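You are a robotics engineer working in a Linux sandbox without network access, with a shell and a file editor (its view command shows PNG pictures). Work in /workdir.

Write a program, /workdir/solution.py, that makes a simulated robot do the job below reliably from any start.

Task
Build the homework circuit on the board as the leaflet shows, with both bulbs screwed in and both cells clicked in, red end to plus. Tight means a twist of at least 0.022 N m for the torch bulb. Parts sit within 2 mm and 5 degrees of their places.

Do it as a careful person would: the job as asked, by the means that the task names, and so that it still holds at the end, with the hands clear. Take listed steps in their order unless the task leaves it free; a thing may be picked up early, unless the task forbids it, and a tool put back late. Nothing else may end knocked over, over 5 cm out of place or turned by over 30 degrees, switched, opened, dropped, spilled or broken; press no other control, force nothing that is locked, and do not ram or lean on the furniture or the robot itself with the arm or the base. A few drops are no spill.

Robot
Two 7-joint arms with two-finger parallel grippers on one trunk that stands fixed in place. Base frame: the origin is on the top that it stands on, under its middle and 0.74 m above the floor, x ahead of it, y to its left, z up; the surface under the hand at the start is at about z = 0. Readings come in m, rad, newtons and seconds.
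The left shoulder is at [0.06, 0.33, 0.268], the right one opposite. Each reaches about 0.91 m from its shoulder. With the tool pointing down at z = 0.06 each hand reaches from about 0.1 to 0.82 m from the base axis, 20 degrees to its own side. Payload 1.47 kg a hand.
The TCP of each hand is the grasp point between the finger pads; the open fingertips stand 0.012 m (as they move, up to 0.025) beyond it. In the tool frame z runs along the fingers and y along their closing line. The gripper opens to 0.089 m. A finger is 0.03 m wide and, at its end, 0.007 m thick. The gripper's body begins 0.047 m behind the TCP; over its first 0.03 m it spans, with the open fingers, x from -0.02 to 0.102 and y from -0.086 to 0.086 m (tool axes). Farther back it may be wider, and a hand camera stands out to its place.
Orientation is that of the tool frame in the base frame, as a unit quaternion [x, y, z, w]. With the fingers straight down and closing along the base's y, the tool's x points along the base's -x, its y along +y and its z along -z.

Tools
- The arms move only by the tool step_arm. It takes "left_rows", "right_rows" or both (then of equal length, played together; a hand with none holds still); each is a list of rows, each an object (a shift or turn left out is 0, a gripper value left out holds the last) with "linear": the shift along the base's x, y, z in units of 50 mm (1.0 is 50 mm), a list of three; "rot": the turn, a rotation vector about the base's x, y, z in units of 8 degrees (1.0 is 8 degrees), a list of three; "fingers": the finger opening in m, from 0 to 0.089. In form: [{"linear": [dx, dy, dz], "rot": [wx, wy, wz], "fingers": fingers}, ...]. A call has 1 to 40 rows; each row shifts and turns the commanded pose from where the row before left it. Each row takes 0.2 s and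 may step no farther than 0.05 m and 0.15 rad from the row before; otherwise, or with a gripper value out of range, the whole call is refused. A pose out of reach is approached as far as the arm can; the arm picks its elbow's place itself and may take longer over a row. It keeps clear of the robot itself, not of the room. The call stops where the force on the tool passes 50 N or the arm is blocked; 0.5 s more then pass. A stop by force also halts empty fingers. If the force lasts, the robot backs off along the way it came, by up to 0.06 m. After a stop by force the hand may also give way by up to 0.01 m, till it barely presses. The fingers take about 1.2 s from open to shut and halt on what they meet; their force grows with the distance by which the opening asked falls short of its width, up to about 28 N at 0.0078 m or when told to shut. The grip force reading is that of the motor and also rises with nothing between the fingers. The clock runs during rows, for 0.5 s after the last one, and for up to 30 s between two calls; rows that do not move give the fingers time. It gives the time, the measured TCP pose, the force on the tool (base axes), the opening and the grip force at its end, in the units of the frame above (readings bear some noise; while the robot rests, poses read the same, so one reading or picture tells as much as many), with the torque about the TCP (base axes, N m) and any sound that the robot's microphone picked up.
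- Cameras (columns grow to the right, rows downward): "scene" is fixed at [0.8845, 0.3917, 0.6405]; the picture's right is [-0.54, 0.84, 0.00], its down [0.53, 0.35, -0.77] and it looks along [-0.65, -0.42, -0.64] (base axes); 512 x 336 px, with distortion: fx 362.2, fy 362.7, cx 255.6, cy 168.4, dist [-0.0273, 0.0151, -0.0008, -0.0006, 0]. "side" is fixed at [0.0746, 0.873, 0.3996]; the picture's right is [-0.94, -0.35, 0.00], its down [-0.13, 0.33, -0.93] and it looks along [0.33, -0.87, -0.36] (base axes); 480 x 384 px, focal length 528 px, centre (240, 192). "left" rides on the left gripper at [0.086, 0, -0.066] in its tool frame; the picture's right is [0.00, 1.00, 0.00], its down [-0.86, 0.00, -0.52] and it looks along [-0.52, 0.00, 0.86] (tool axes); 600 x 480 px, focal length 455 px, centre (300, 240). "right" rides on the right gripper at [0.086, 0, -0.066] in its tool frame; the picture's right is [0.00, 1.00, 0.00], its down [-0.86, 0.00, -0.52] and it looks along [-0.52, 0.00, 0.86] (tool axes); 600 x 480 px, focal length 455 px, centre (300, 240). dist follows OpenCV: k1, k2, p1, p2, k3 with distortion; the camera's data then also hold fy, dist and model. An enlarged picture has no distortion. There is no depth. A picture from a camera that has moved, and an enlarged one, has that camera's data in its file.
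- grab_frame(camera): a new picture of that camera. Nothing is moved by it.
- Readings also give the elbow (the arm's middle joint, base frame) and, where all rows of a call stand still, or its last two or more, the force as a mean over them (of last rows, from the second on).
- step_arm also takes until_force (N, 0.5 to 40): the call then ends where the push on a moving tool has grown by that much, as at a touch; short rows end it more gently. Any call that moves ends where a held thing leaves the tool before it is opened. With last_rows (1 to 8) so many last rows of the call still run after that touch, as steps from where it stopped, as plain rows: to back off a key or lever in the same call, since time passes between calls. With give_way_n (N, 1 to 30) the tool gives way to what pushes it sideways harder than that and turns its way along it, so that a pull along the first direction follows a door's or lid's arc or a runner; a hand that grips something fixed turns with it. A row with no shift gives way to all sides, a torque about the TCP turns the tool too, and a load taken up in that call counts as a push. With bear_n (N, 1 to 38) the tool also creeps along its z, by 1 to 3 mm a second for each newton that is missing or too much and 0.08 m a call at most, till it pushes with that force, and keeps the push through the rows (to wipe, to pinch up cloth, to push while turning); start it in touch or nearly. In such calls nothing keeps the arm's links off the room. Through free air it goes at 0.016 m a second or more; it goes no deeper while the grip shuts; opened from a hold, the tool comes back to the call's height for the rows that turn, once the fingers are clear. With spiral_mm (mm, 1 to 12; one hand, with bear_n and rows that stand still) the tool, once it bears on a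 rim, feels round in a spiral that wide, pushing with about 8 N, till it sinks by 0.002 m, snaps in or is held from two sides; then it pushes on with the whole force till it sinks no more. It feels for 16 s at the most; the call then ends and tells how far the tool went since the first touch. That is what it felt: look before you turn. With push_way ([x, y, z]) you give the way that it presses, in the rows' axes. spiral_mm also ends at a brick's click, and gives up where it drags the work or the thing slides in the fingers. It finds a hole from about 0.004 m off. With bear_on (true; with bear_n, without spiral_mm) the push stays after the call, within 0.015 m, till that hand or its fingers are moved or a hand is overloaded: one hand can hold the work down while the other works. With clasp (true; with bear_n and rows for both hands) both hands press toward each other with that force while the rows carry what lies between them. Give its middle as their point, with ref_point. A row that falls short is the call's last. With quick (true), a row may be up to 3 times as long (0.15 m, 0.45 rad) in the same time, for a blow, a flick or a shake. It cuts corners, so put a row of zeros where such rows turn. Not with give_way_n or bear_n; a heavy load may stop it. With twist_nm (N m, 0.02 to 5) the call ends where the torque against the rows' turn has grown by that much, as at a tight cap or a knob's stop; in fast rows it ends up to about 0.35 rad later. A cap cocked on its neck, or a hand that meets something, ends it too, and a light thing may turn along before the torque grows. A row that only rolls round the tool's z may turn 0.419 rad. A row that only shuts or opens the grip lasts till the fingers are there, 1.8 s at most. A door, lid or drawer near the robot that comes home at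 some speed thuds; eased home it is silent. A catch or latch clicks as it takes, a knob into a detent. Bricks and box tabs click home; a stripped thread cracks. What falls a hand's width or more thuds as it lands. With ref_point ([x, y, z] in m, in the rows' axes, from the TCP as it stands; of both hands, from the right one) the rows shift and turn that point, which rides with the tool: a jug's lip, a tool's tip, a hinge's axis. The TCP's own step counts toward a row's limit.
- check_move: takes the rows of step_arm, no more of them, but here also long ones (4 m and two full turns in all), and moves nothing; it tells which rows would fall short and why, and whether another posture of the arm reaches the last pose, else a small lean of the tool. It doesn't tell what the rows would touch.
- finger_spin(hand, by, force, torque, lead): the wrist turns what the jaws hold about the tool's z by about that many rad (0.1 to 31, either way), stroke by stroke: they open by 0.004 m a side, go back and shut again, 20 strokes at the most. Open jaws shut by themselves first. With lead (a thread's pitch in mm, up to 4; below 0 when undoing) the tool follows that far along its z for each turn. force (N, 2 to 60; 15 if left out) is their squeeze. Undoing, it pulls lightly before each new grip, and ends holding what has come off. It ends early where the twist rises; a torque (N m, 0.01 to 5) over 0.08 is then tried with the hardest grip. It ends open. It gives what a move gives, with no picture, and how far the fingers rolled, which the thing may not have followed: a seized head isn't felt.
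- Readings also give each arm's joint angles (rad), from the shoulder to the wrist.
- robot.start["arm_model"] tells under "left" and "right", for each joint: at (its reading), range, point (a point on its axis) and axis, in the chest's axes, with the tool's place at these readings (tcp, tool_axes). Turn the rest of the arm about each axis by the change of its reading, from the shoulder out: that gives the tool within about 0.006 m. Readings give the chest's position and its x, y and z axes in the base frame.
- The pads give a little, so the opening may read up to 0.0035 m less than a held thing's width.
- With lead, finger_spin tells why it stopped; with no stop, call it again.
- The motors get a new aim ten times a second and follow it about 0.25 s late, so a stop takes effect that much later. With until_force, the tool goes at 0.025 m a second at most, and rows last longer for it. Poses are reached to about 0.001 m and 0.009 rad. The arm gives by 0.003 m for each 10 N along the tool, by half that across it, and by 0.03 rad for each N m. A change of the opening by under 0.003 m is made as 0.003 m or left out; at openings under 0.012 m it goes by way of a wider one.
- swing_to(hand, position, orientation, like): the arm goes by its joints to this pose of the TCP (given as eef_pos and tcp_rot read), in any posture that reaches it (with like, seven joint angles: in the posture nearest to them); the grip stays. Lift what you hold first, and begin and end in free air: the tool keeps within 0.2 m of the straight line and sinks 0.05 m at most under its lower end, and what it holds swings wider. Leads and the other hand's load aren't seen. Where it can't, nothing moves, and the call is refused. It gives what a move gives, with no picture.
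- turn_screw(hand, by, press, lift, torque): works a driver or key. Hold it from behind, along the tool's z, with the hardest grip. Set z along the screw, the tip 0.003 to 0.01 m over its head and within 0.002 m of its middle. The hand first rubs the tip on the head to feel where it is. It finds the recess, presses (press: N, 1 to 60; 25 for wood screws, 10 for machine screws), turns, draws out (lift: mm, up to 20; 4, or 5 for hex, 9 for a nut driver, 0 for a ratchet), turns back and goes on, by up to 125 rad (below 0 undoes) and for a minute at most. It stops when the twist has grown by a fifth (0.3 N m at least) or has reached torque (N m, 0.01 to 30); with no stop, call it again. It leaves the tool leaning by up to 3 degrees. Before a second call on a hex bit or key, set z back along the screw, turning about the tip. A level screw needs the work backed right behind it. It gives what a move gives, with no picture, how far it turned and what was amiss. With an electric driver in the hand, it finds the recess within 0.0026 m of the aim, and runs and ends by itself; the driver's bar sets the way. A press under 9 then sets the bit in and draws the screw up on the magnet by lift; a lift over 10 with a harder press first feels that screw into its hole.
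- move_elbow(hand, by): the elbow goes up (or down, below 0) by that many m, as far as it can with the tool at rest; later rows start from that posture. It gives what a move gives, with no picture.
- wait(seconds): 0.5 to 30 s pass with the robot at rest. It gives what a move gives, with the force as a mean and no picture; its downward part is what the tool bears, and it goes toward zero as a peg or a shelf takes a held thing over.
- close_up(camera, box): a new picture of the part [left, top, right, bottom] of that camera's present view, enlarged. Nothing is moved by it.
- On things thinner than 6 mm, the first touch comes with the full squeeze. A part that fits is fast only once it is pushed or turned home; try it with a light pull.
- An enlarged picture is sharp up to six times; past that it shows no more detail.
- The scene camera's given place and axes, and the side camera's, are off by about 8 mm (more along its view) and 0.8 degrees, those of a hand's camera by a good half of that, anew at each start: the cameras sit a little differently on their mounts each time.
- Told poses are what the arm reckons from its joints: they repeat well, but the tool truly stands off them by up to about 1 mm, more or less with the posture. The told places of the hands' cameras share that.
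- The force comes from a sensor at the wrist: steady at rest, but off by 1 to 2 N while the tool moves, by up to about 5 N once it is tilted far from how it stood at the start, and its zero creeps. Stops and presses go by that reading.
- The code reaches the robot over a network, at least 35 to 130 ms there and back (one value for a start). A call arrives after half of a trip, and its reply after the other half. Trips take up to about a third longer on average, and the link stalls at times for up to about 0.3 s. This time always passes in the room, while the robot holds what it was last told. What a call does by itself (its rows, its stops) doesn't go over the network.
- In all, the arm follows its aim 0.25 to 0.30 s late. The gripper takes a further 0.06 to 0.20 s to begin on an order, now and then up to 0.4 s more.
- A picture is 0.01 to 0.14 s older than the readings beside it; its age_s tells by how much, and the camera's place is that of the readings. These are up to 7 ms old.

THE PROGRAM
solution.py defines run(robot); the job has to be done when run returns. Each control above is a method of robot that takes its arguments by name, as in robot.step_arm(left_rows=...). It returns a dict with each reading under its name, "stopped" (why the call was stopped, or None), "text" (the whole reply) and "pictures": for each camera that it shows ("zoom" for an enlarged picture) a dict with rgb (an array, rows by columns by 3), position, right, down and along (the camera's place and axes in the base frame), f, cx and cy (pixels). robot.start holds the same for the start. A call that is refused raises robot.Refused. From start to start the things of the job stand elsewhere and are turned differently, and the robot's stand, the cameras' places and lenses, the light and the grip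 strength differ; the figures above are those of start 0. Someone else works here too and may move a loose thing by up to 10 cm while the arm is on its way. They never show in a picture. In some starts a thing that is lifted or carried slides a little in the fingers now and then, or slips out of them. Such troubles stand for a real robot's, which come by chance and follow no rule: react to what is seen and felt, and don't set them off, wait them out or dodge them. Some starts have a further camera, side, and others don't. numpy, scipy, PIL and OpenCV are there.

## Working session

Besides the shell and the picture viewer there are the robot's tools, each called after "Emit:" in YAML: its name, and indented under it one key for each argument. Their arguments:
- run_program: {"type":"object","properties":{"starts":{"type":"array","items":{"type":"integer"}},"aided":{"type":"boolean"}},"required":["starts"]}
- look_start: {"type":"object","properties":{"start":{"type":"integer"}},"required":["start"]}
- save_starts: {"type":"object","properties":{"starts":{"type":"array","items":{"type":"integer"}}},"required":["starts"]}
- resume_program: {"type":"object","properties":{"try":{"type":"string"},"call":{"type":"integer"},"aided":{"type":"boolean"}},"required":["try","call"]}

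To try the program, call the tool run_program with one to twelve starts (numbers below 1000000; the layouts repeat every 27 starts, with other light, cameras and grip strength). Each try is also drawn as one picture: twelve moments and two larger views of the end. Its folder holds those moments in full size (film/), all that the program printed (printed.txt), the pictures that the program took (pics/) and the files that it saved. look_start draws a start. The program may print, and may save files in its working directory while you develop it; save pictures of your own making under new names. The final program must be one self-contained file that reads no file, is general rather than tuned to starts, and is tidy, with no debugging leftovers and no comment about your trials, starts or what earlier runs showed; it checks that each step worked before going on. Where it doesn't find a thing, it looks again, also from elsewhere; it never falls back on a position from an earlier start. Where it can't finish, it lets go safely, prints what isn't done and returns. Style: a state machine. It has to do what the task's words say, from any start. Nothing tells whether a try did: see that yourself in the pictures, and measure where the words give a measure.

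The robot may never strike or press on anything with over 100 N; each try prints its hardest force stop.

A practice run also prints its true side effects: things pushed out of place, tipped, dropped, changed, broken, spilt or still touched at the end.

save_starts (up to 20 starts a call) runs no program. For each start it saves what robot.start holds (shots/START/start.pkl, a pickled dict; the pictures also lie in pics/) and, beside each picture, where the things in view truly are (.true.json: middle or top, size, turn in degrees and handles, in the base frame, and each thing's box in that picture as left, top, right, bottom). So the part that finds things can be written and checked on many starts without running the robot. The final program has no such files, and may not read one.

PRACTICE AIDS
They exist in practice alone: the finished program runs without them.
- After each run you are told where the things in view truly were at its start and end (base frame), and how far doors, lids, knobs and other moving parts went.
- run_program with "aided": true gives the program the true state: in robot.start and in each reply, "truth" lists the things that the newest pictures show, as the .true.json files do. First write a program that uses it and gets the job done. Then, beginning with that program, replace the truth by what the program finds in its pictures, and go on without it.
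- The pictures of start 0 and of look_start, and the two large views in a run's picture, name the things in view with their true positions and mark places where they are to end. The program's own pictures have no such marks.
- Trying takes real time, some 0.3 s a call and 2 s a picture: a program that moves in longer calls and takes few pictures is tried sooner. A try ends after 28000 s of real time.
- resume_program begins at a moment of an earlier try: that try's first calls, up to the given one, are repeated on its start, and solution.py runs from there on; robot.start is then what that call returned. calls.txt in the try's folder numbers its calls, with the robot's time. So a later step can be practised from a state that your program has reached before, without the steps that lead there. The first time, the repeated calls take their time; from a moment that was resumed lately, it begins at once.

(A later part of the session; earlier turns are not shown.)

```bash
cd /workdir && cat src/g_room.py src/h_arm.py
```

```text
# ---------------------------------------------------------------------------------------------------------------------
# What the arms must keep clear of
# ---------------------------------------------------------------------------------------------------------------------

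CLUTTER_TOP = 0.3
UNDER_SHOULDER = 0.18
CELL_SIZE = 0.004
LAYER = 0.006
WOODWORK_TOP = 0.035
BASE_COLUMNS = ((0.066, 0.014), (0.05, 0.27))
TRUNK_COLUMNS = ((0.065, 0.115), (0.025, 2.0))


def column_distance(points, place, radius, top):
    beside, above = np.linalg.norm(points[..., :2] - place, axis=-1) - radius, points[..., 2] - top
    return np.hypot(np.maximum(beside, 0), np.maximum(above, 0)) + np.minimum(np.maximum(beside, above), 0)


def silhouettes(view, boxes, margin):
    mask = np.zeros(view.rgb.shape[:2], np.uint8)
    for box in boxes:
        corners = Box(box.pose, box.half + margin).corners()
        if ((corners - view.eye) @ view.pose[:3, 2]).min() > 0.01:
            cv2.fillConvexPoly(mask, cv2.convexHull(np.round(view.project(corners)).astype(np.int32)), 1)
    return mask > 0


def woodwork(view):
    """Which pixels show wood, and which of them show a lighter wood than the table's."""
    colours = cv2.GaussianBlur(view.colours(), None, 1.0)
    hue, saturation, value = cv2.split(cv2.cvtColor(colours, cv2.COLOR_RGB2HSV))
    wood = likeness(colours, "wood") > 0.5
    if wood.sum() < 1000:
        return wood, wood
    around = cv2.blur(value * wood, (151, 151)) / (cv2.blur(wood.astype(np.float32), (151, 151)) + 1e-3)
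    saturation = saturation * value / (value + 6)
    richer, brighter = saturation - np.median(saturation[wood]), value / np.median(value[wood])
    wood &= (richer > -0.17) & ((richer < 0.06) | (brighter < 1.35))
    return wood, wood & (brighter > 1.25) & (value > 1.15 * around)


class Room:
    """The things on the table: the board and the parts as boxes, all else as heights on a grid.

    Only one arm is busy at a time; the other one keeps to its resting place.
    """

    def __init__(self):
        self.arms, self.parts, self.busy = [], [], None
        self.board = self.origin = self.places = self.heights = self.to_wood = self.field = None

    def expect(self, board):
        """Takes the table around the board to be full of things, except under the arms' shoulders."""
        self.board = board
        self.origin = np.array([-0.2, board[1, 3] - 0.8])
        self.places = self.origin + np.moveaxis(np.mgrid[:275, :400], 0, -1) * CELL_SIZE
        self.heights = np.full(self.places.shape[:2], CLUTTER_TOP)
        self.to_wood = np.ones(self.heights.shape)
        near_board = abs(self.places[..., 1] - board[1, 3]) < 0.6
        for arm in self.arms:
            offset = self.places - arm.chain.shoulder[:2]
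            self.heights[(np.linalg.norm(offset, axis=-1) < 0.2) & (near_board | (offset[..., 0] < 0.1))] = UNDER_SHOULDER
        self.measure()

    def columns(self):
        return ([(arm.chain.shoulder[:2], *size) for arm in self.arms for size in BASE_COLUMNS]
                + [(np.zeros(2), *size) for size in TRUNK_COLUMNS])

    def board_boxes(self):
        plate = Box.between((*-BOARD_HALF, -BOARD_TOP), (*BOARD_HALF, 0))
        return [box.moved(self.board) for box in (plate, *CRADLE_BOXES)]

    def carve(self, views):
        """Lowers the heights wherever a view looks through to the bare table, the board or a part."""
        shape = self.heights.shape
        levels = np.arange(0.003, CLUTTER_TOP, LAYER)
        free, blocked = np.zeros((2, len(levels), *shape), np.uint8)
        bright, plain = np.zeros((2, *shape))
        known = self.board_boxes() + [box for part in self.parts for box in part.boxes()]
        for view in views:
            hidden = silhouettes(view, view.fingers(), 0.003)
            wood, lighter = woodwork(view)
            bare = cv2.erode((wood | silhouettes(view, known, 0.005)).astype(np.uint8), np.ones((5, 5))) * ~hidden
            verdict = np.dstack([bare, (bare == 0) & ~hidden]).astype(np.uint8) * 255
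            for index, level in enumerate(levels):
                flat = view.plan(verdict, self.origin, CELL_SIZE, shape, level) > 128
                free[index] += flat[..., 0]
                blocked[index] += flat[..., 1]
            bright += view.plan((lighter & ~hidden).astype(np.float32), self.origin, CELL_SIZE, shape, 0.008)
            plain += view.plan((wood & ~lighter & ~hidden).astype(np.float32), self.origin, CELL_SIZE, shape, 0.008)
        standing = np.logical_and.accumulate(free == 0)
        reach = ndimage.maximum_filter(standing, (5, 13, 13))
        solid = standing | ((free == 0) & (blocked >= 3) & reach)
        heights = (solid * (levels + LAYER / 2)[:, None, None].astype(np.float32)).max(0)
        for place, radius, _ in self.columns():
            heights[np.linalg.norm(self.places - place, axis=-1) < radius + 0.025] = 0
        self.heights = np.minimum(self.heights, heights)
        wooden = ndimage.binary_opening(ndimage.binary_closing(bright > plain, iterations=3), iterations=3)
        self.to_wood = ndimage.distance_transform_edt(~ndimage.binary_fill_holes(wooden)) * CELL_SIZE
        self.measure()

    def measure(self):
        """Tabulates the distance from the heights."""
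        levels = np.arange(0, CLUTTER_TOP + 0.1, LAYER)
        squares = np.full((len(levels), *self.heights.shape), 1.0, np.float32)
        for index, level in enumerate(levels[levels < self.heights.max()]):
            beside = cv2.distanceTransform((self.heights <= level + 1e-4).astype(np.uint8), cv2.DIST_L2, 5)
            beside = (np.clip(beside, 0.5, 100) - 0.5) * CELL_SIZE
            above = np.maximum(levels[index:] - level - LAYER, 0).astype(np.float32)
            np.minimum(squares[index:], beside ** 2 + above[:, None, None] ** 2, out=squares[index:])
        self.field = np.sqrt(squares)

    def cells(self, points):
        return np.moveaxis((points[..., :2] - self.origin) / CELL_SIZE, -1, 0)

    def wood_distance(self, points):
        """How far points are, seen from above, from the low wooden things that the heights leave out."""
        return ndimage.map_coordinates(self.to_wood, self.cells(points), order=1, mode="nearest")

    def clearance(self, centres, radii, ignore=()):
        """How far each ball keeps from the table and from the things on it."""
        levels = centres[..., 2]
        room = ndimage.map_coordinates(self.field, [levels / LAYER, *self.cells(centres)], order=1, mode="nearest")
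        room = np.minimum(room, levels)
        low = levels - radii < 0.09
        points = centres[low]
        if len(points):
            near = np.hypot(self.wood_distance(points), np.maximum(points[:, 2] - WOODWORK_TOP, 0))
            near[np.broadcast_to(radii, low.shape)[low] < 0.015] = 1.0
            span = Box.between(points.min(0), points.max(0))
            parts = [part for part in self.parts if part not in ignore and span.distance(part.pose[:3, 3]) < 0.1]
            for box in self.board_boxes() + [box for part in parts for box in part.boxes()]:
                near = np.minimum(near, box.distance(points))
            room[low] = np.minimum(room[low], near)
        return room - radii

    def fixed_clearance(self, centres, radii):
        """How far each ball keeps from the arms' bases and from the trunk."""
        return np.min([column_distance(centres, *column) for column in self.columns()], axis=0) - radii

    def arm_clearance(self, arm, postures, in_hand, ignore):
        centres, radii = arm.chain.balls(postures, in_hand)
        room = self.clearance(centres, radii, ignore).min(1)
        room = np.minimum(room, self.fixed_clearance(centres[:, 4:], radii[4:]).min(1))
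        pairs = [(centres[:, LOWER_ARM], radii[LOWER_ARM], centres[:, UPPER_ARM], radii[UPPER_ARM])]
        pairs += [(centres, radii, *other.chain.balls(other.rest[None], hand_balls(other.gap)[::3]))
                  for other in self.arms if other is not arm]
        for a, a_radii, b, b_radii in pairs:
            squares = (a * a).sum(-1)[..., None] + (b * b).sum(-1)[:, None] - 2 * a @ np.swapaxes(b, 1, 2)
            room = np.minimum(room, (np.sqrt(np.maximum(squares, 0)) - a_radii[:, None] - b_radii).min((1, 2)))
        return room


# ---------------------------------------------------------------------------------------------------------------------
# Moving an arm
# ---------------------------------------------------------------------------------------------------------------------

ROW_SHIFT = 0.05
ROW_TURN = 8 * DEG
JOINT_EFFORT = np.array([1.0, 1.0, 0.8, 0.8, 0.5, 0.5, 0.3])
ROUTE_ROOM = 0.02
NO_LOAD = np.zeros((0, 4))


class Trouble(Exception):
    """A step did not work."""


class NoRoute(Trouble):
    """An arm cannot be sent where it is wanted."""


class Arm:
    def __init__(self, robot, hand, room):
        self.robot, self.hand, self.room = robot, hand, room
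        self.chain = Chain(robot.start, hand)
        self.camera = Camera()
        self.reply = robot.start
        self.aim = self.tool
        self.load = NO_LOAD
        self.rest = self.posture
        self.dice = np.random.default_rng(0)
        room.arms.append(self)

    def reading(self, name):
        return np.array(self.reply[f"{self.hand}_{name}"])

    @property
    def tool(self):
        return frame(self.reading("eef_pos"), Rotation.from_quat(self.reading("tcp_rot")).as_matrix())

    @property
    def posture(self):
        return self.reading("joint angles")

    @property
    def gap(self):
        return float(self.reading("finger_gap"))

    def call(self, control, **arguments):
        try:
            self.reply = getattr(self.robot, control)(**arguments)
        except self.robot.Refused as refusal:
            raise NoRoute(f"{control} was refused: {refusal}") from refusal
        return self.reply["stopped"]

    def step(self, rows, **options):
        return self.call("step_arm", **{f"{self.hand}_rows": rows}, **options)

    def rows_to(self, goal, stride):
        way, spin = goal[:3, 3] - self.aim[:3, 3], rotation_vector(goal @ inverse(self.aim))
        count = int(np.clip(np.ceil(max(np.linalg.norm(way) / stride, np.linalg.norm(spin) / 0.1)), 1, 36))
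        return [{"linear": list(way / count / ROW_SHIFT), "rot": list(spin / count / ROW_TURN)}] * count

    def line(self, goal, stride=0.015, **options):
        """Moves straight toward the goal, and tells whether the tool got there."""
        stopped = self.step(self.rows_to(goal, stride) + [{}], **options)
        arrived = not stopped and close_to(self.tool, goal, 0.004, 3 * DEG)
        self.aim = goal if arrived else self.tool
        return arrived

    def lift(self, height):
        return self.line(shift(z=height) @ self.aim, stride=0.01)

    def lower(self, goal, force, stride=0.004):
        """Moves gently toward the goal till it is there or the push has grown by this force."""
        return self.line(goal, stride, until_force=force)

    def set_fingers(self, gap):
        self.step([{"fingers": float(gap)}])
        self.step([{}] * 2)

    def look(self):
        return View(self.robot.grab_frame(camera=self.hand)["pictures"][self.hand], self.camera, self.gap)

    def look_closely(self, points, most=3.0):
        """An enlarged picture of the region that these points span."""
        view = View(self.robot.start["pictures"][self.hand], self.camera)
        pixels = view.project(points, self.tool @ CAMERA_MOUNT @ self.camera.offset)
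        size = np.minimum(view.size * max((np.ptp(pixels, axis=0) / view.size).max() + 0.06, 1 / most), view.size)
        corner = np.clip((pixels.min(0) + pixels.max(0) - size) / 2, 0, view.size - size)
        box = [int(edge) for edge in (*corner, *(corner + size))]
        return View(self.robot.close_up(camera=self.hand, box=box)["pictures"]["zoom"], self.camera, self.gap)

    def clearance(self, postures, gap=None, ignore=()):
        """By how much the arm and its load keep clear of everything in each posture."""
        in_hand = np.vstack([hand_balls(self.gap if gap is None else gap), self.load])
        return self.room.arm_clearance(self, postures, in_hand, ignore)

    def best_posture(self, tool, gap=None, room=0.0, ignore=()):
        """The easiest clear posture for a tool pose and its cost, or None."""
        postures = self.chain.postures(tool)
        costs = self.chain.strain(postures) + 0.15 * np.linalg.norm((postures - self.posture) * JOINT_EFFORT, axis=1)
        order = costs.argsort()[:40:2]
        clear = order[self.clearance(postures[order], gap, ignore) >= room] if len(order) else order
        return (postures[clear[0]], costs[clear[0]]) if len(clear) else None

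    def waypoints(self, start, goal):
        """Postures by way of which the arm may go: its ends lifted, and others strewn between them."""
        lifted = []
        for posture in (start, goal):
            for _ in range(8):
                posture = self.chain.nearest(shift(z=0.04) @ self.chain.tool_pose(posture), posture)
                if posture is None:
                    break
                lifted.append(posture)
        ends = np.array([start, goal] + lifted)
        a, b = ends[self.dice.integers(len(ends), size=(2, 160))]
        strewn = a + (b - a) * self.dice.random((160, 1)) + self.dice.normal(size=(160, 7)) * np.geomspace(
            0.1, 0.7, 160)[:, None]
        strewn = np.clip(strewn, self.chain.low + 0.15, self.chain.high - 0.15)
        return np.vstack([ends, strewn[self.clearance(strewn) >= ROUTE_ROOM]])

    def route(self, goal):
        """Postures joined by clear straight stretches that lead to the goal posture, the lower the better."""
        nodes = np.array([self.posture, goal])
        ends = self.chain.tool_pose(nodes)[:, :3, 3]
        slack = np.minimum(self.clearance(nodes), 0) - 0.001

        def is_clear(a, b):
            postures = np.linspace(a, b, 3 + int(np.linalg.norm((b - a) * JOINT_EFFORT) / 0.025))
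            away = np.linalg.norm(self.chain.tool_pose(postures)[:, None, :3, 3] - ends, axis=-1)
            return (self.clearance(postures) >= np.minimum((slack + 0.15 * away).min(1), ROUTE_ROOM)).all()

        if is_clear(*nodes):
            return nodes
        nodes = self.waypoints(*nodes)
        tools = self.chain.tool_pose(nodes)
        toll = 0.1 + 2 * tools[:, 2, 3] * (len(self.load) > 0) + 0.5 * (1 + tools[:, 2, 2])
        costs = np.linalg.norm((nodes[:, None] - nodes) * JOINT_EFFORT, axis=-1) + toll[:, None] + toll
        checked = {}
        for _ in range(600):
            before = dijkstra(costs, indices=0, return_predecessors=True)[1]
            if before[1] < 0:
                break
            path = [1]
            while path[0] != 0:
                path.insert(0, before[path[0]])
            for leg in zip(path, path[1:]):
                checked[leg] = checked.get(leg) or is_clear(*nodes[list(leg)])
                if not checked[leg]:
                    costs[leg] = costs[leg[::-1]] = np.inf
                    break
            else:
                return nodes[path]
        raise NoRoute("there is no clear way for the arm")

    def travel(self, goal):
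        """Goes by the joints to a posture, in hops so short that the arm keeps to the checked route."""
        nodes = self.route(goal)
        if self.room.busy not in (None, self):
            self.room.busy.park()
        self.room.busy = self
        for a, b in zip(nodes, nodes[1:]):
            hops = 1 + int(np.linalg.norm((b - a) * JOINT_EFFORT) / 0.7)
            for posture in np.linspace(a, b, hops + 1)[1:]:
                tool = self.chain.tool_pose(posture)
                stopped = self.call("swing_to", hand=self.hand, position=list(tool[:3, 3]), like=list(posture),
                                    orientation=list(Rotation.from_matrix(tool[:3, :3]).as_quat()))
                self.aim = self.tool if stopped else tool
                if stopped or abs(self.posture - posture).max() > 0.3:
                    raise Trouble(f"the {self.hand} arm did not get to where it was sent: {stopped}")

    def go_to_best(self, choices, room=ROUTE_ROOM):
        """Goes to the best that it can reach of these (tool pose, penalty), and tells whether there was one."""
        ranked = []
        for tool, penalty in choices:
            if len(ranked) < 3 or penalty < ranked[2][0]:
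                found = self.best_posture(tool, room=room)
                ranked = sorted(ranked + [(found[1] + penalty, found[0])] if found else ranked, key=lambda item: item[0])
        for _, posture in ranked[:3]:
            try:
                self.travel(posture)
                return True
            except NoRoute:
                continue
        return False

    def find_rest(self):
        """Goes up, and out to the arm's own side as far as there is room, and makes that its resting place."""
        side, stand = np.sign(self.chain.shoulder[1]), shift(*self.chain.shoulder[:2])
        choices = [(stand @ turn(z=side * out * DEG) @ shift(0.38, 0, 0.4) @ turn(z=np.pi) @ TOOL_DOWN, (80 - out) / 100)
                   for out in range(80, -21, -20)]
        if not self.go_to_best(choices):
            raise Trouble(f"the {self.hand} arm finds no way to a resting place")
        self.rest, self.room.busy = self.posture, None

    def park(self):
        if self.room.busy is self:
            self.travel(self.rest)
            self.room.busy = None

    def aim_camera(self, eyes, target, rolls=np.arange(0, 360, 30) * DEG):
        """Takes the camera to the best of these (place, penalty) from which it can look at the target."""
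        choices = []
        for (eye, penalty), roll in itertools.product(eyes, rolls):
            along = unit(target - eye)
            right = unit(np.cross(along, (np.cos(roll), np.sin(roll), 0)))
            tool = frame(eye, np.stack([right, np.cross(along, right), along], 1)) @ inverse(CAMERA_MOUNT)
            choices.append((tool, penalty + 1 + tool[2, 2]))
        return self.go_to_best(sorted(choices, key=lambda choice: choice[1]))
```

```bash
cd /workdir && cat src/i_plan.py src/j_scout.py
```

```text
# ---------------------------------------------------------------------------------------------------------------------
# Choosing how to move a part
# ---------------------------------------------------------------------------------------------------------------------

HOVER = 0.055
FINGER_ROOM = 0.0045
EASY = 4.0


@dataclass(frozen=True)
class Grip:
    """A way to take a lying part: by its sides or its ends, from either way, leaning and off its middle."""
    by_ends: bool
    flipped: bool
    lean: int
    offset: float

    def width(self, part):
        if part.kind == "bulb":
            return BULB_FOOT + 0.0087 if self.by_ends else 2 * GLASS_RADIUS
        if self.by_ends:
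            return 2 * BLOCK_HALF[0]
        return 2 * (CELL_RADIUS if part.kind == "cell" else BLOCK_HALF[1 if abs(part.pose[2, 2]) > 0.7 else 2])

    def opening(self, part):
        return self.width(part) + 2 * FINGER_ROOM

    def tool(self, part):
        """The tool pose that puts the pads on the part, with the fingertips just clear of what it lies on."""
        lean = self.lean * DEG
        middle = part.pose @ shift(0.0058 if part.kind == "bulb" and self.by_ends else 0)
        slope = 0 if part.kind == "bulb" else -np.arcsin(part.pose[2, 0])
        footprint = shift(*middle[:3, 3]) @ turn(z=heading(part.pose)) @ turn(y=slope)
        depth = 0.006 if self.lean else 0.0042
        pad_x = -0.0107 * np.clip(self.lean / 35, -1, 1)
        pad_z = fingertip(self.width(part)) - (depth - (0.0155 - abs(pad_x)) * abs(np.sin(lean))) / np.cos(lean)
        return (footprint @ turn(z=np.pi * (self.flipped + self.by_ends / 2)) @ shift(self.offset) @ turn(y=lean)
                @ TOOL_DOWN @ shift(-pad_x, 0, -pad_z))

    def cost(self):
        return 0.5 * self.by_ends + 60 * abs(self.offset) + 0.025 * abs(self.lean)

    def fits_slot(self, part):
        """Whether a part taken this way can go straight to its place."""
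        if self.by_ends:
            return False
        if part.kind == "bulb":
            return self.flipped and self.lean >= 50
        if part.kind == "cell":
            return self.lean == 0 and abs(self.offset) < 0.008
        return part.pose[2, 2] > 0.9 and abs(self.lean) <= 30 and abs(self.offset) < 0.008


def grips(kind):
    if kind == "bulb":
        sides = [Grip(False, flipped, lean, 0.0) for flipped in (False, True) for lean in (0, 15, -15, 30, -30)]
        sides += [Grip(False, True, lean, 0.0) for lean in (55, 50, 60)]
        sides += [Grip(False, flipped, 0, offset) for flipped in (False, True) for offset in (0.009, -0.009)]
    else:
        sides = [Grip(False, flipped, lean, offset) for flipped in (False, True) for lean in (0, 15, -15, 30, -30)
                 for offset in (0.0, 0.006, -0.006, 0.014, -0.014)]
    ends = [Grip(True, flipped, lean, offset) for flipped in (False, True) for lean in (0, 20, -20, 45)
            for offset in ((0.0, 0.006, -0.006, 0.011, -0.011) if lean == 0 else (0.0,))]
    return sorted(sides + ends, key=Grip.cost)


@dataclass
class Stance:
    """A clear tool pose, with the posture from which the hand goes straight down to it."""
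    tool: np.ndarray
    hover: np.ndarray
    cost: float


@dataclass
class Move:
    """A part's way to its slot, or to a free spot on the table if there is no slot."""
    arm: Arm
    part: Part
    grip: Grip
    pick: Stance
    goal: np.ndarray
    place: Stance
    slot: Slot = None

    @property
    def cost(self):
        return self.pick.cost + self.place.cost + min(self.grip.cost(), 1.0)


class Planner:
    def __init__(self, room):
        self.room = room
        self.failures = []

    def hand_cost(self, tool, gap, ignore):
        """What it costs to have the hand at a pose: nothing in the open, and None where it would touch."""
        balls = hand_balls(gap)
        centres, radii = apply(tool, balls[:, :3]), balls[:, 3]
        room = np.minimum(self.room.clearance(centres, radii, ignore), self.room.fixed_clearance(centres, radii))
        body, tips = radii > 0.015, radii < 0.005
        if room.min() < 0.0008 or room[body].min() < 0.004:
            return None
        on_wood = self.room.wood_distance(centres[tips]).min() < 0.005
        failed = sum(close_to(tool, failure, 0.005, 12 * DEG) for failure in self.failures)
        return 100 * max(0.025 - room[body].min(), 0) + 400 * max(0.003 - room.min(), 0) + 1.5 * on_wood + 4 * failed

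    def stance(self, arm, tool, gap, ignore):
        cost = self.hand_cost(tool, gap, ignore)
        found = cost is not None and arm.best_posture(tool, gap, 0.0008, ignore)
        if not found:
            return None
        way_up = [found[0]]
        for height in np.linspace(0, HOVER, 5)[1:]:
            way_up.append(arm.chain.nearest(shift(z=height) @ tool, way_up[-1]))
            if way_up[-1] is None:
                return None
        if arm.clearance(np.array(way_up), gap, ignore).min() < 0.0008:
            return None
        swivel = np.linalg.norm(way_up[-1] - way_up[0])
        return Stance(tool, way_up[-1], cost + max(arm.chain.strain(way_up[0]), arm.chain.strain(way_up[-1])) + swivel)

    def picks(self, part, usable):
        for grip, arm in itertools.product(filter(usable, grips(part.kind)), self.room.arms):
            stance = self.stance(arm, grip.tool(part), grip.opening(part), (part,))
            if stance:
                yield arm, grip, stance

    def seats(self, slot):
        """The poses in which a part fills a slot."""
        seat = self.room.board @ slot.pose
        if slot.kind == "bulb":
            return [seat @ turn(x=roll) for roll in np.arange(0, 360, 20) * DEG]
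        return [seat] if slot.kind == "cell" else [seat, seat @ turn(z=np.pi)]

    def placing(self, arm, part, hold, gap, goals, ignore):
        """The best (goal, stance) for a held part, or None."""
        stances = [(goal, self.stance(arm, goal @ inverse(hold), gap, (part, *ignore))) for goal in goals]
        return min((item for item in stances if item[1]), key=lambda item: item[1].cost, default=None)

    def direct(self, part, slot, ignore=(), placings=None):
        """The best move that takes a part straight to its slot, or None."""
        best, placings = None, {} if placings is None else placings
        for arm, grip, pick in self.picks(part, lambda grip: grip.fits_slot(part)):
            if best and best.cost < min(grip.cost(), 1.0) + 0.7:
                break
            if (arm, grip) not in placings:
                hold = inverse(pick.tool) @ part.pose
                placings[arm, grip] = self.placing(arm, part, hold, grip.opening(part), self.seats(slot), ignore)
            if placings[arm, grip]:
                move = Move(arm, part, grip, pick, *placings[arm, grip], slot)
                best = move if best is None or move.cost < best.cost else best
        return best

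    def free_spots(self, part):
        """Roomy places on the table, those on the part's way to the board first."""
        middle = self.room.board[:3, 3]
        spots = np.array([(x, middle[1] + y, 0.012) for x in np.arange(0.1, 0.5, 0.02) for y in np.arange(-0.44, 0.45, 0.02)])
        ring = [spots + (0.03 * np.cos(a), 0.03 * np.sin(a), 0.003) for a in np.arange(0, 360, 30) * DEG]
        room = self.room.clearance(np.stack([spots + (0, 0, 0.003), *ring], 1), 0.0, (part,)).min(1)
        body = self.room.fixed_clearance(spots + (0, 0, 0.08), 0.0)
        spots = spots[(room > 0.012) & (body > 0.08) & (self.room.wood_distance(spots) > 0.04)]
        costs = np.linalg.norm(spots - middle, axis=1) + 0.4 * np.linalg.norm(spots - part.pose[:3, 3], axis=1)
        chosen = []
        for spot in spots[costs.argsort()]:
            if all(np.linalg.norm(spot - other) > 0.05 for other in chosen):
                chosen.append(spot)
        return chosen[:16]

    def by_way_of_table(self, part, slot, picks):
        """The best move that lays a part where it can be taken to its slot more easily, and what both will cost."""
        best, placings = (None, np.inf), {}
        ways = lyings(part.kind)[1:3] if part.pose[2, 2] < -0.7 else lyings(part.kind)[:1]
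        for spot, lying in itertools.product(self.free_spots(part) if picks else (), ways):
            for yaw in np.arange(0, 360, 30) * DEG:
                laid = Part(part.kind, shift(*spot[:2]) @ turn(z=yaw) @ lying)
                moves = [Move(arm, part, grip, pick, laid.pose, place) for arm, grip, pick in picks
                         for place in [self.stance(arm, laid.pose @ inverse(part.pose) @ pick.tool,
                                                   grip.opening(part), (part,))] if place]
                move = min(moves, key=lambda move: move.cost, default=None)
                if move is None or move.cost > best[1]:
                    continue
                onward = self.direct(laid, slot, (), placings) if abs(lying[2, 2]) > 0.7 else move
                if onward and move.cost + onward.cost < best[1]:
                    best = (move, move.cost + onward.cost)
            if best[0] and best[1] < best[0].pick.cost + EASY:
                break
        return best

    def easiest_picks(self, part):
        upright = part.kind in ("cell", "bulb") or part.pose[2, 2] > 0.7
        picks = sorted(self.picks(part, lambda grip: abs(grip.lean) <= 30 if upright else grip.by_ends and grip.lean > 30),
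                       key=lambda pick: pick[2].cost + pick[1].cost())
        return [pick for arm in self.room.arms for pick in [pick for pick in picks if pick[0] is arm][:3]]

    def from_above(self, place, gap, yaws, part):
        """The best (arm, stance) that has the fingertips at a place on a part, pointing down, or None."""
        tools = [shift(*place) @ shift(z=fingertip(gap)) @ turn(z=yaw) @ TOOL_DOWN for yaw in yaws]
        found = [(arm, self.stance(arm, tool, gap, (part,))) for arm in self.room.arms for tool in tools]
        return min((item for item in found if item[1]), default=None,
                   key=lambda item: item[1].cost + (item[0] is not self.room.busy))

    def plan(self, parts, slot):
        """The next move toward filling a slot with one of these parts, or None."""
        moves = [move for move in (self.direct(part, slot) for part in parts) if move]
        best = min(moves, key=lambda move: move.cost, default=None)
        if best and best.cost < EASY:
            return best
        for part in parts:
            detour, cost = self.by_way_of_table(part, slot, self.easiest_picks(part))
            if detour and (best is None or cost + 1.0 < best.cost):
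                return detour
        return best


# ---------------------------------------------------------------------------------------------------------------------
# Looking about
# ---------------------------------------------------------------------------------------------------------------------

BEARINGS = np.array([0, 120, 240, 60, 180, 300]) * DEG
SWEEPS = 4
CLOSE_REACHES = (0.004, 0.002, 0.001, 0.001)
STEADY_SPREAD = np.array([0.0003, 0.0005, 0.00003, 0.0005, 0.0005, 0.0005])
SLID_SPREAD = np.array([0.005, 0.0005, 0.001, 0.0005, 0.1, 0.0005])


def beside(target, bearing, distance, height):
    return target + (distance * np.cos(bearing), distance * np.sin(bearing), height)


class Scout:
    """Takes the hand cameras about the table and keeps the room up to date with what they show."""

    def __init__(self, robot, room):
        self.robot, self.room = robot, room
        self.board_fits = []

    def rough_board(self):
        """The board's rough pose, from the first camera that shows it."""
        for name in sorted(self.robot.start["pictures"], key=lambda name: name != "scene"):
            pose, score = find_board(View(self.robot.grab_frame(camera=name)["pictures"][name], Camera()))
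            if score > 0.45:
                return pose
        return None

    def view(self, arm, target, eye, roll=None, give=(0, 0.1, -0.1, 0.2, 0.3)):
        """A view of the target from about this eye, which may give toward the arm's base, or None."""
        toward = unit((arm.chain.shoulder - target) * (1, 1, 0))
        eyes = [(eye + toward * way, 6 * abs(way)) for way in give]
        rolls = np.arange(0, 360, 30) * DEG if roll is None else roll + np.arange(-30, 31, 15) * DEG
        if not arm.aim_camera(eyes, target, rolls):
            return None
        if arm.gap < 0.08 and arm.clearance(arm.posture[None], WIDE_OPEN)[0] > 0.01:
            arm.set_fingers(WIDE_OPEN)
        return arm.look()

    def views(self, sights):
        """Views for these (target, eye), each by the nearer arm or else by the farther one."""
        def rank(eye):
            return sorted(self.room.arms, key=lambda arm: np.linalg.norm(arm.chain.shoulder - eye))

        taken = []
        for target, eye in sorted(sights, key=lambda sight: rank(sight[1])[0] is not self.room.busy):
            view = next(filter(None, (self.view(arm, target, eye) for arm in rank(eye))), None)
            taken += [view] if view else []
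        return taken

    def board_views(self, arm, distance, height, fit, give):
        """Fits of the board in up to three views that are turned well apart."""
        middle, fits = self.room.board[:3, 3], []
        for bearing in BEARINGS:
            view = len(fits) < 3 and self.view(arm, middle, beside(middle, bearing, distance, height), bearing, give)
            fits += filter(None, [view and fit(view)])
        return fits

    def calibrate_from_afar(self):
        self.board_fits = []
        for arm in self.room.arms:
            fits = self.board_views(arm, 0.1, 0.46, lambda view: sight_board(view, self.room.board), (0, 0.1, -0.1, 0.2, 0.3))
            if len(fits) < 2:
                raise Trouble(f"the {arm.hand} camera did not see the board well enough")
            self.board_fits += fits
        self.room.board = calibrate(self.board_fits)
        return [fit.edges[0].view for fit in self.board_fits]

    def calibrate_closely(self):
        for arm in sorted(self.room.arms, key=lambda arm: arm is not self.room.busy):
            self.board_fits += self.board_views(arm, 0.1, 0.17, self.board_in, (0,))
        self.room.board = calibrate(self.board_fits)

    def board_in(self, view, held=()):
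        """The board's fit in a close view, or None if too little of it shows."""
        hiders = [box for part in [*self.room.parts, *held] for box in part.boxes()]
        fit = fit_board(view, self.room.board, [0.002] * 3 + [0.005] * 3, CLOSE_REACHES, hiders)
        return fit if fit.share > 0.6 else None

    def sweep(self, round_):
        """Views that cover the table about the board, from other places in each round."""
        middle, odd = self.room.board[1, 3], round_ % 2
        columns = middle + (np.arange(5 - odd) - 2 + odd / 2) * 0.22
        rows = (0.12, 0.42) if odd else (0.1, 0.32, 0.53)
        targets = [np.array([x, y, 0]) for index, y in enumerate(columns) for x in rows[::(-1) ** index]]
        sights = [(target, beside(target, 2.0 * round_, 0.05 * round_, 0.5)) for target in targets]
        if round_ == 0:
            sights += [(np.array([0.5, y, 0]), np.array([0.72, y, 0.48])) for y in columns[1:-1]]
        return self.views(sights)

    def circle(self, place):
        """Views of one place from all round."""
        return self.views([(place, beside(place, bearing, 0.1, 0.3)) for bearing in BEARINGS[:3]])

    def missing(self):
        return NEEDED - Counter(part.kind for part in self.room.parts)

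    def add_parts(self, views, fallen):
        """Puts the missing parts that these views show into the room, and tells whether all are there now."""
        for level in (0.0, 0.016):
            for kind, count in self.missing().items():
                self.room.parts += find_parts(kind, views, self.room.parts, level, fallen)[:count]
        return not self.missing()

    def complete(self, views, first_round, fallen):
        """Adds to the views till they show every part."""
        for round_ in range(first_round, SWEEPS):
            if self.add_parts(views, fallen):
                return True
            views += self.sweep(round_)
        return self.add_parts(views, fallen)

    def part_in(self, view, part, pose, spread):
        """A part's pose as a close view shows it, or None if it is not about at the pose."""
        hiders = [box for other in self.room.parts if other is not part for box in other.boxes()]
        fit = fit_part(part.kind, [view], pose, spread, CLOSE_REACHES, hiders)
        return fit.pose if sureness(part.kind, fit)[0] > 0.5 else None


def hold_in(view, kind, hold):
    """A held part's pose in the tool frame. The pads keep it in their plane, but it may have slid and pitched."""
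    steady = fit_part(kind, [view], view.tool @ hold, STEADY_SPREAD, (0.002, 0.001))
    slid = fit_part(kind, [view], view.tool @ hold, SLID_SPREAD, (0.008, 0.005, 0.002, 0.001))
    return inverse(view.tool) @ (slid if slid.hits()[0] > 1.15 * steady.hits()[0] + 3 else steady).pose
```

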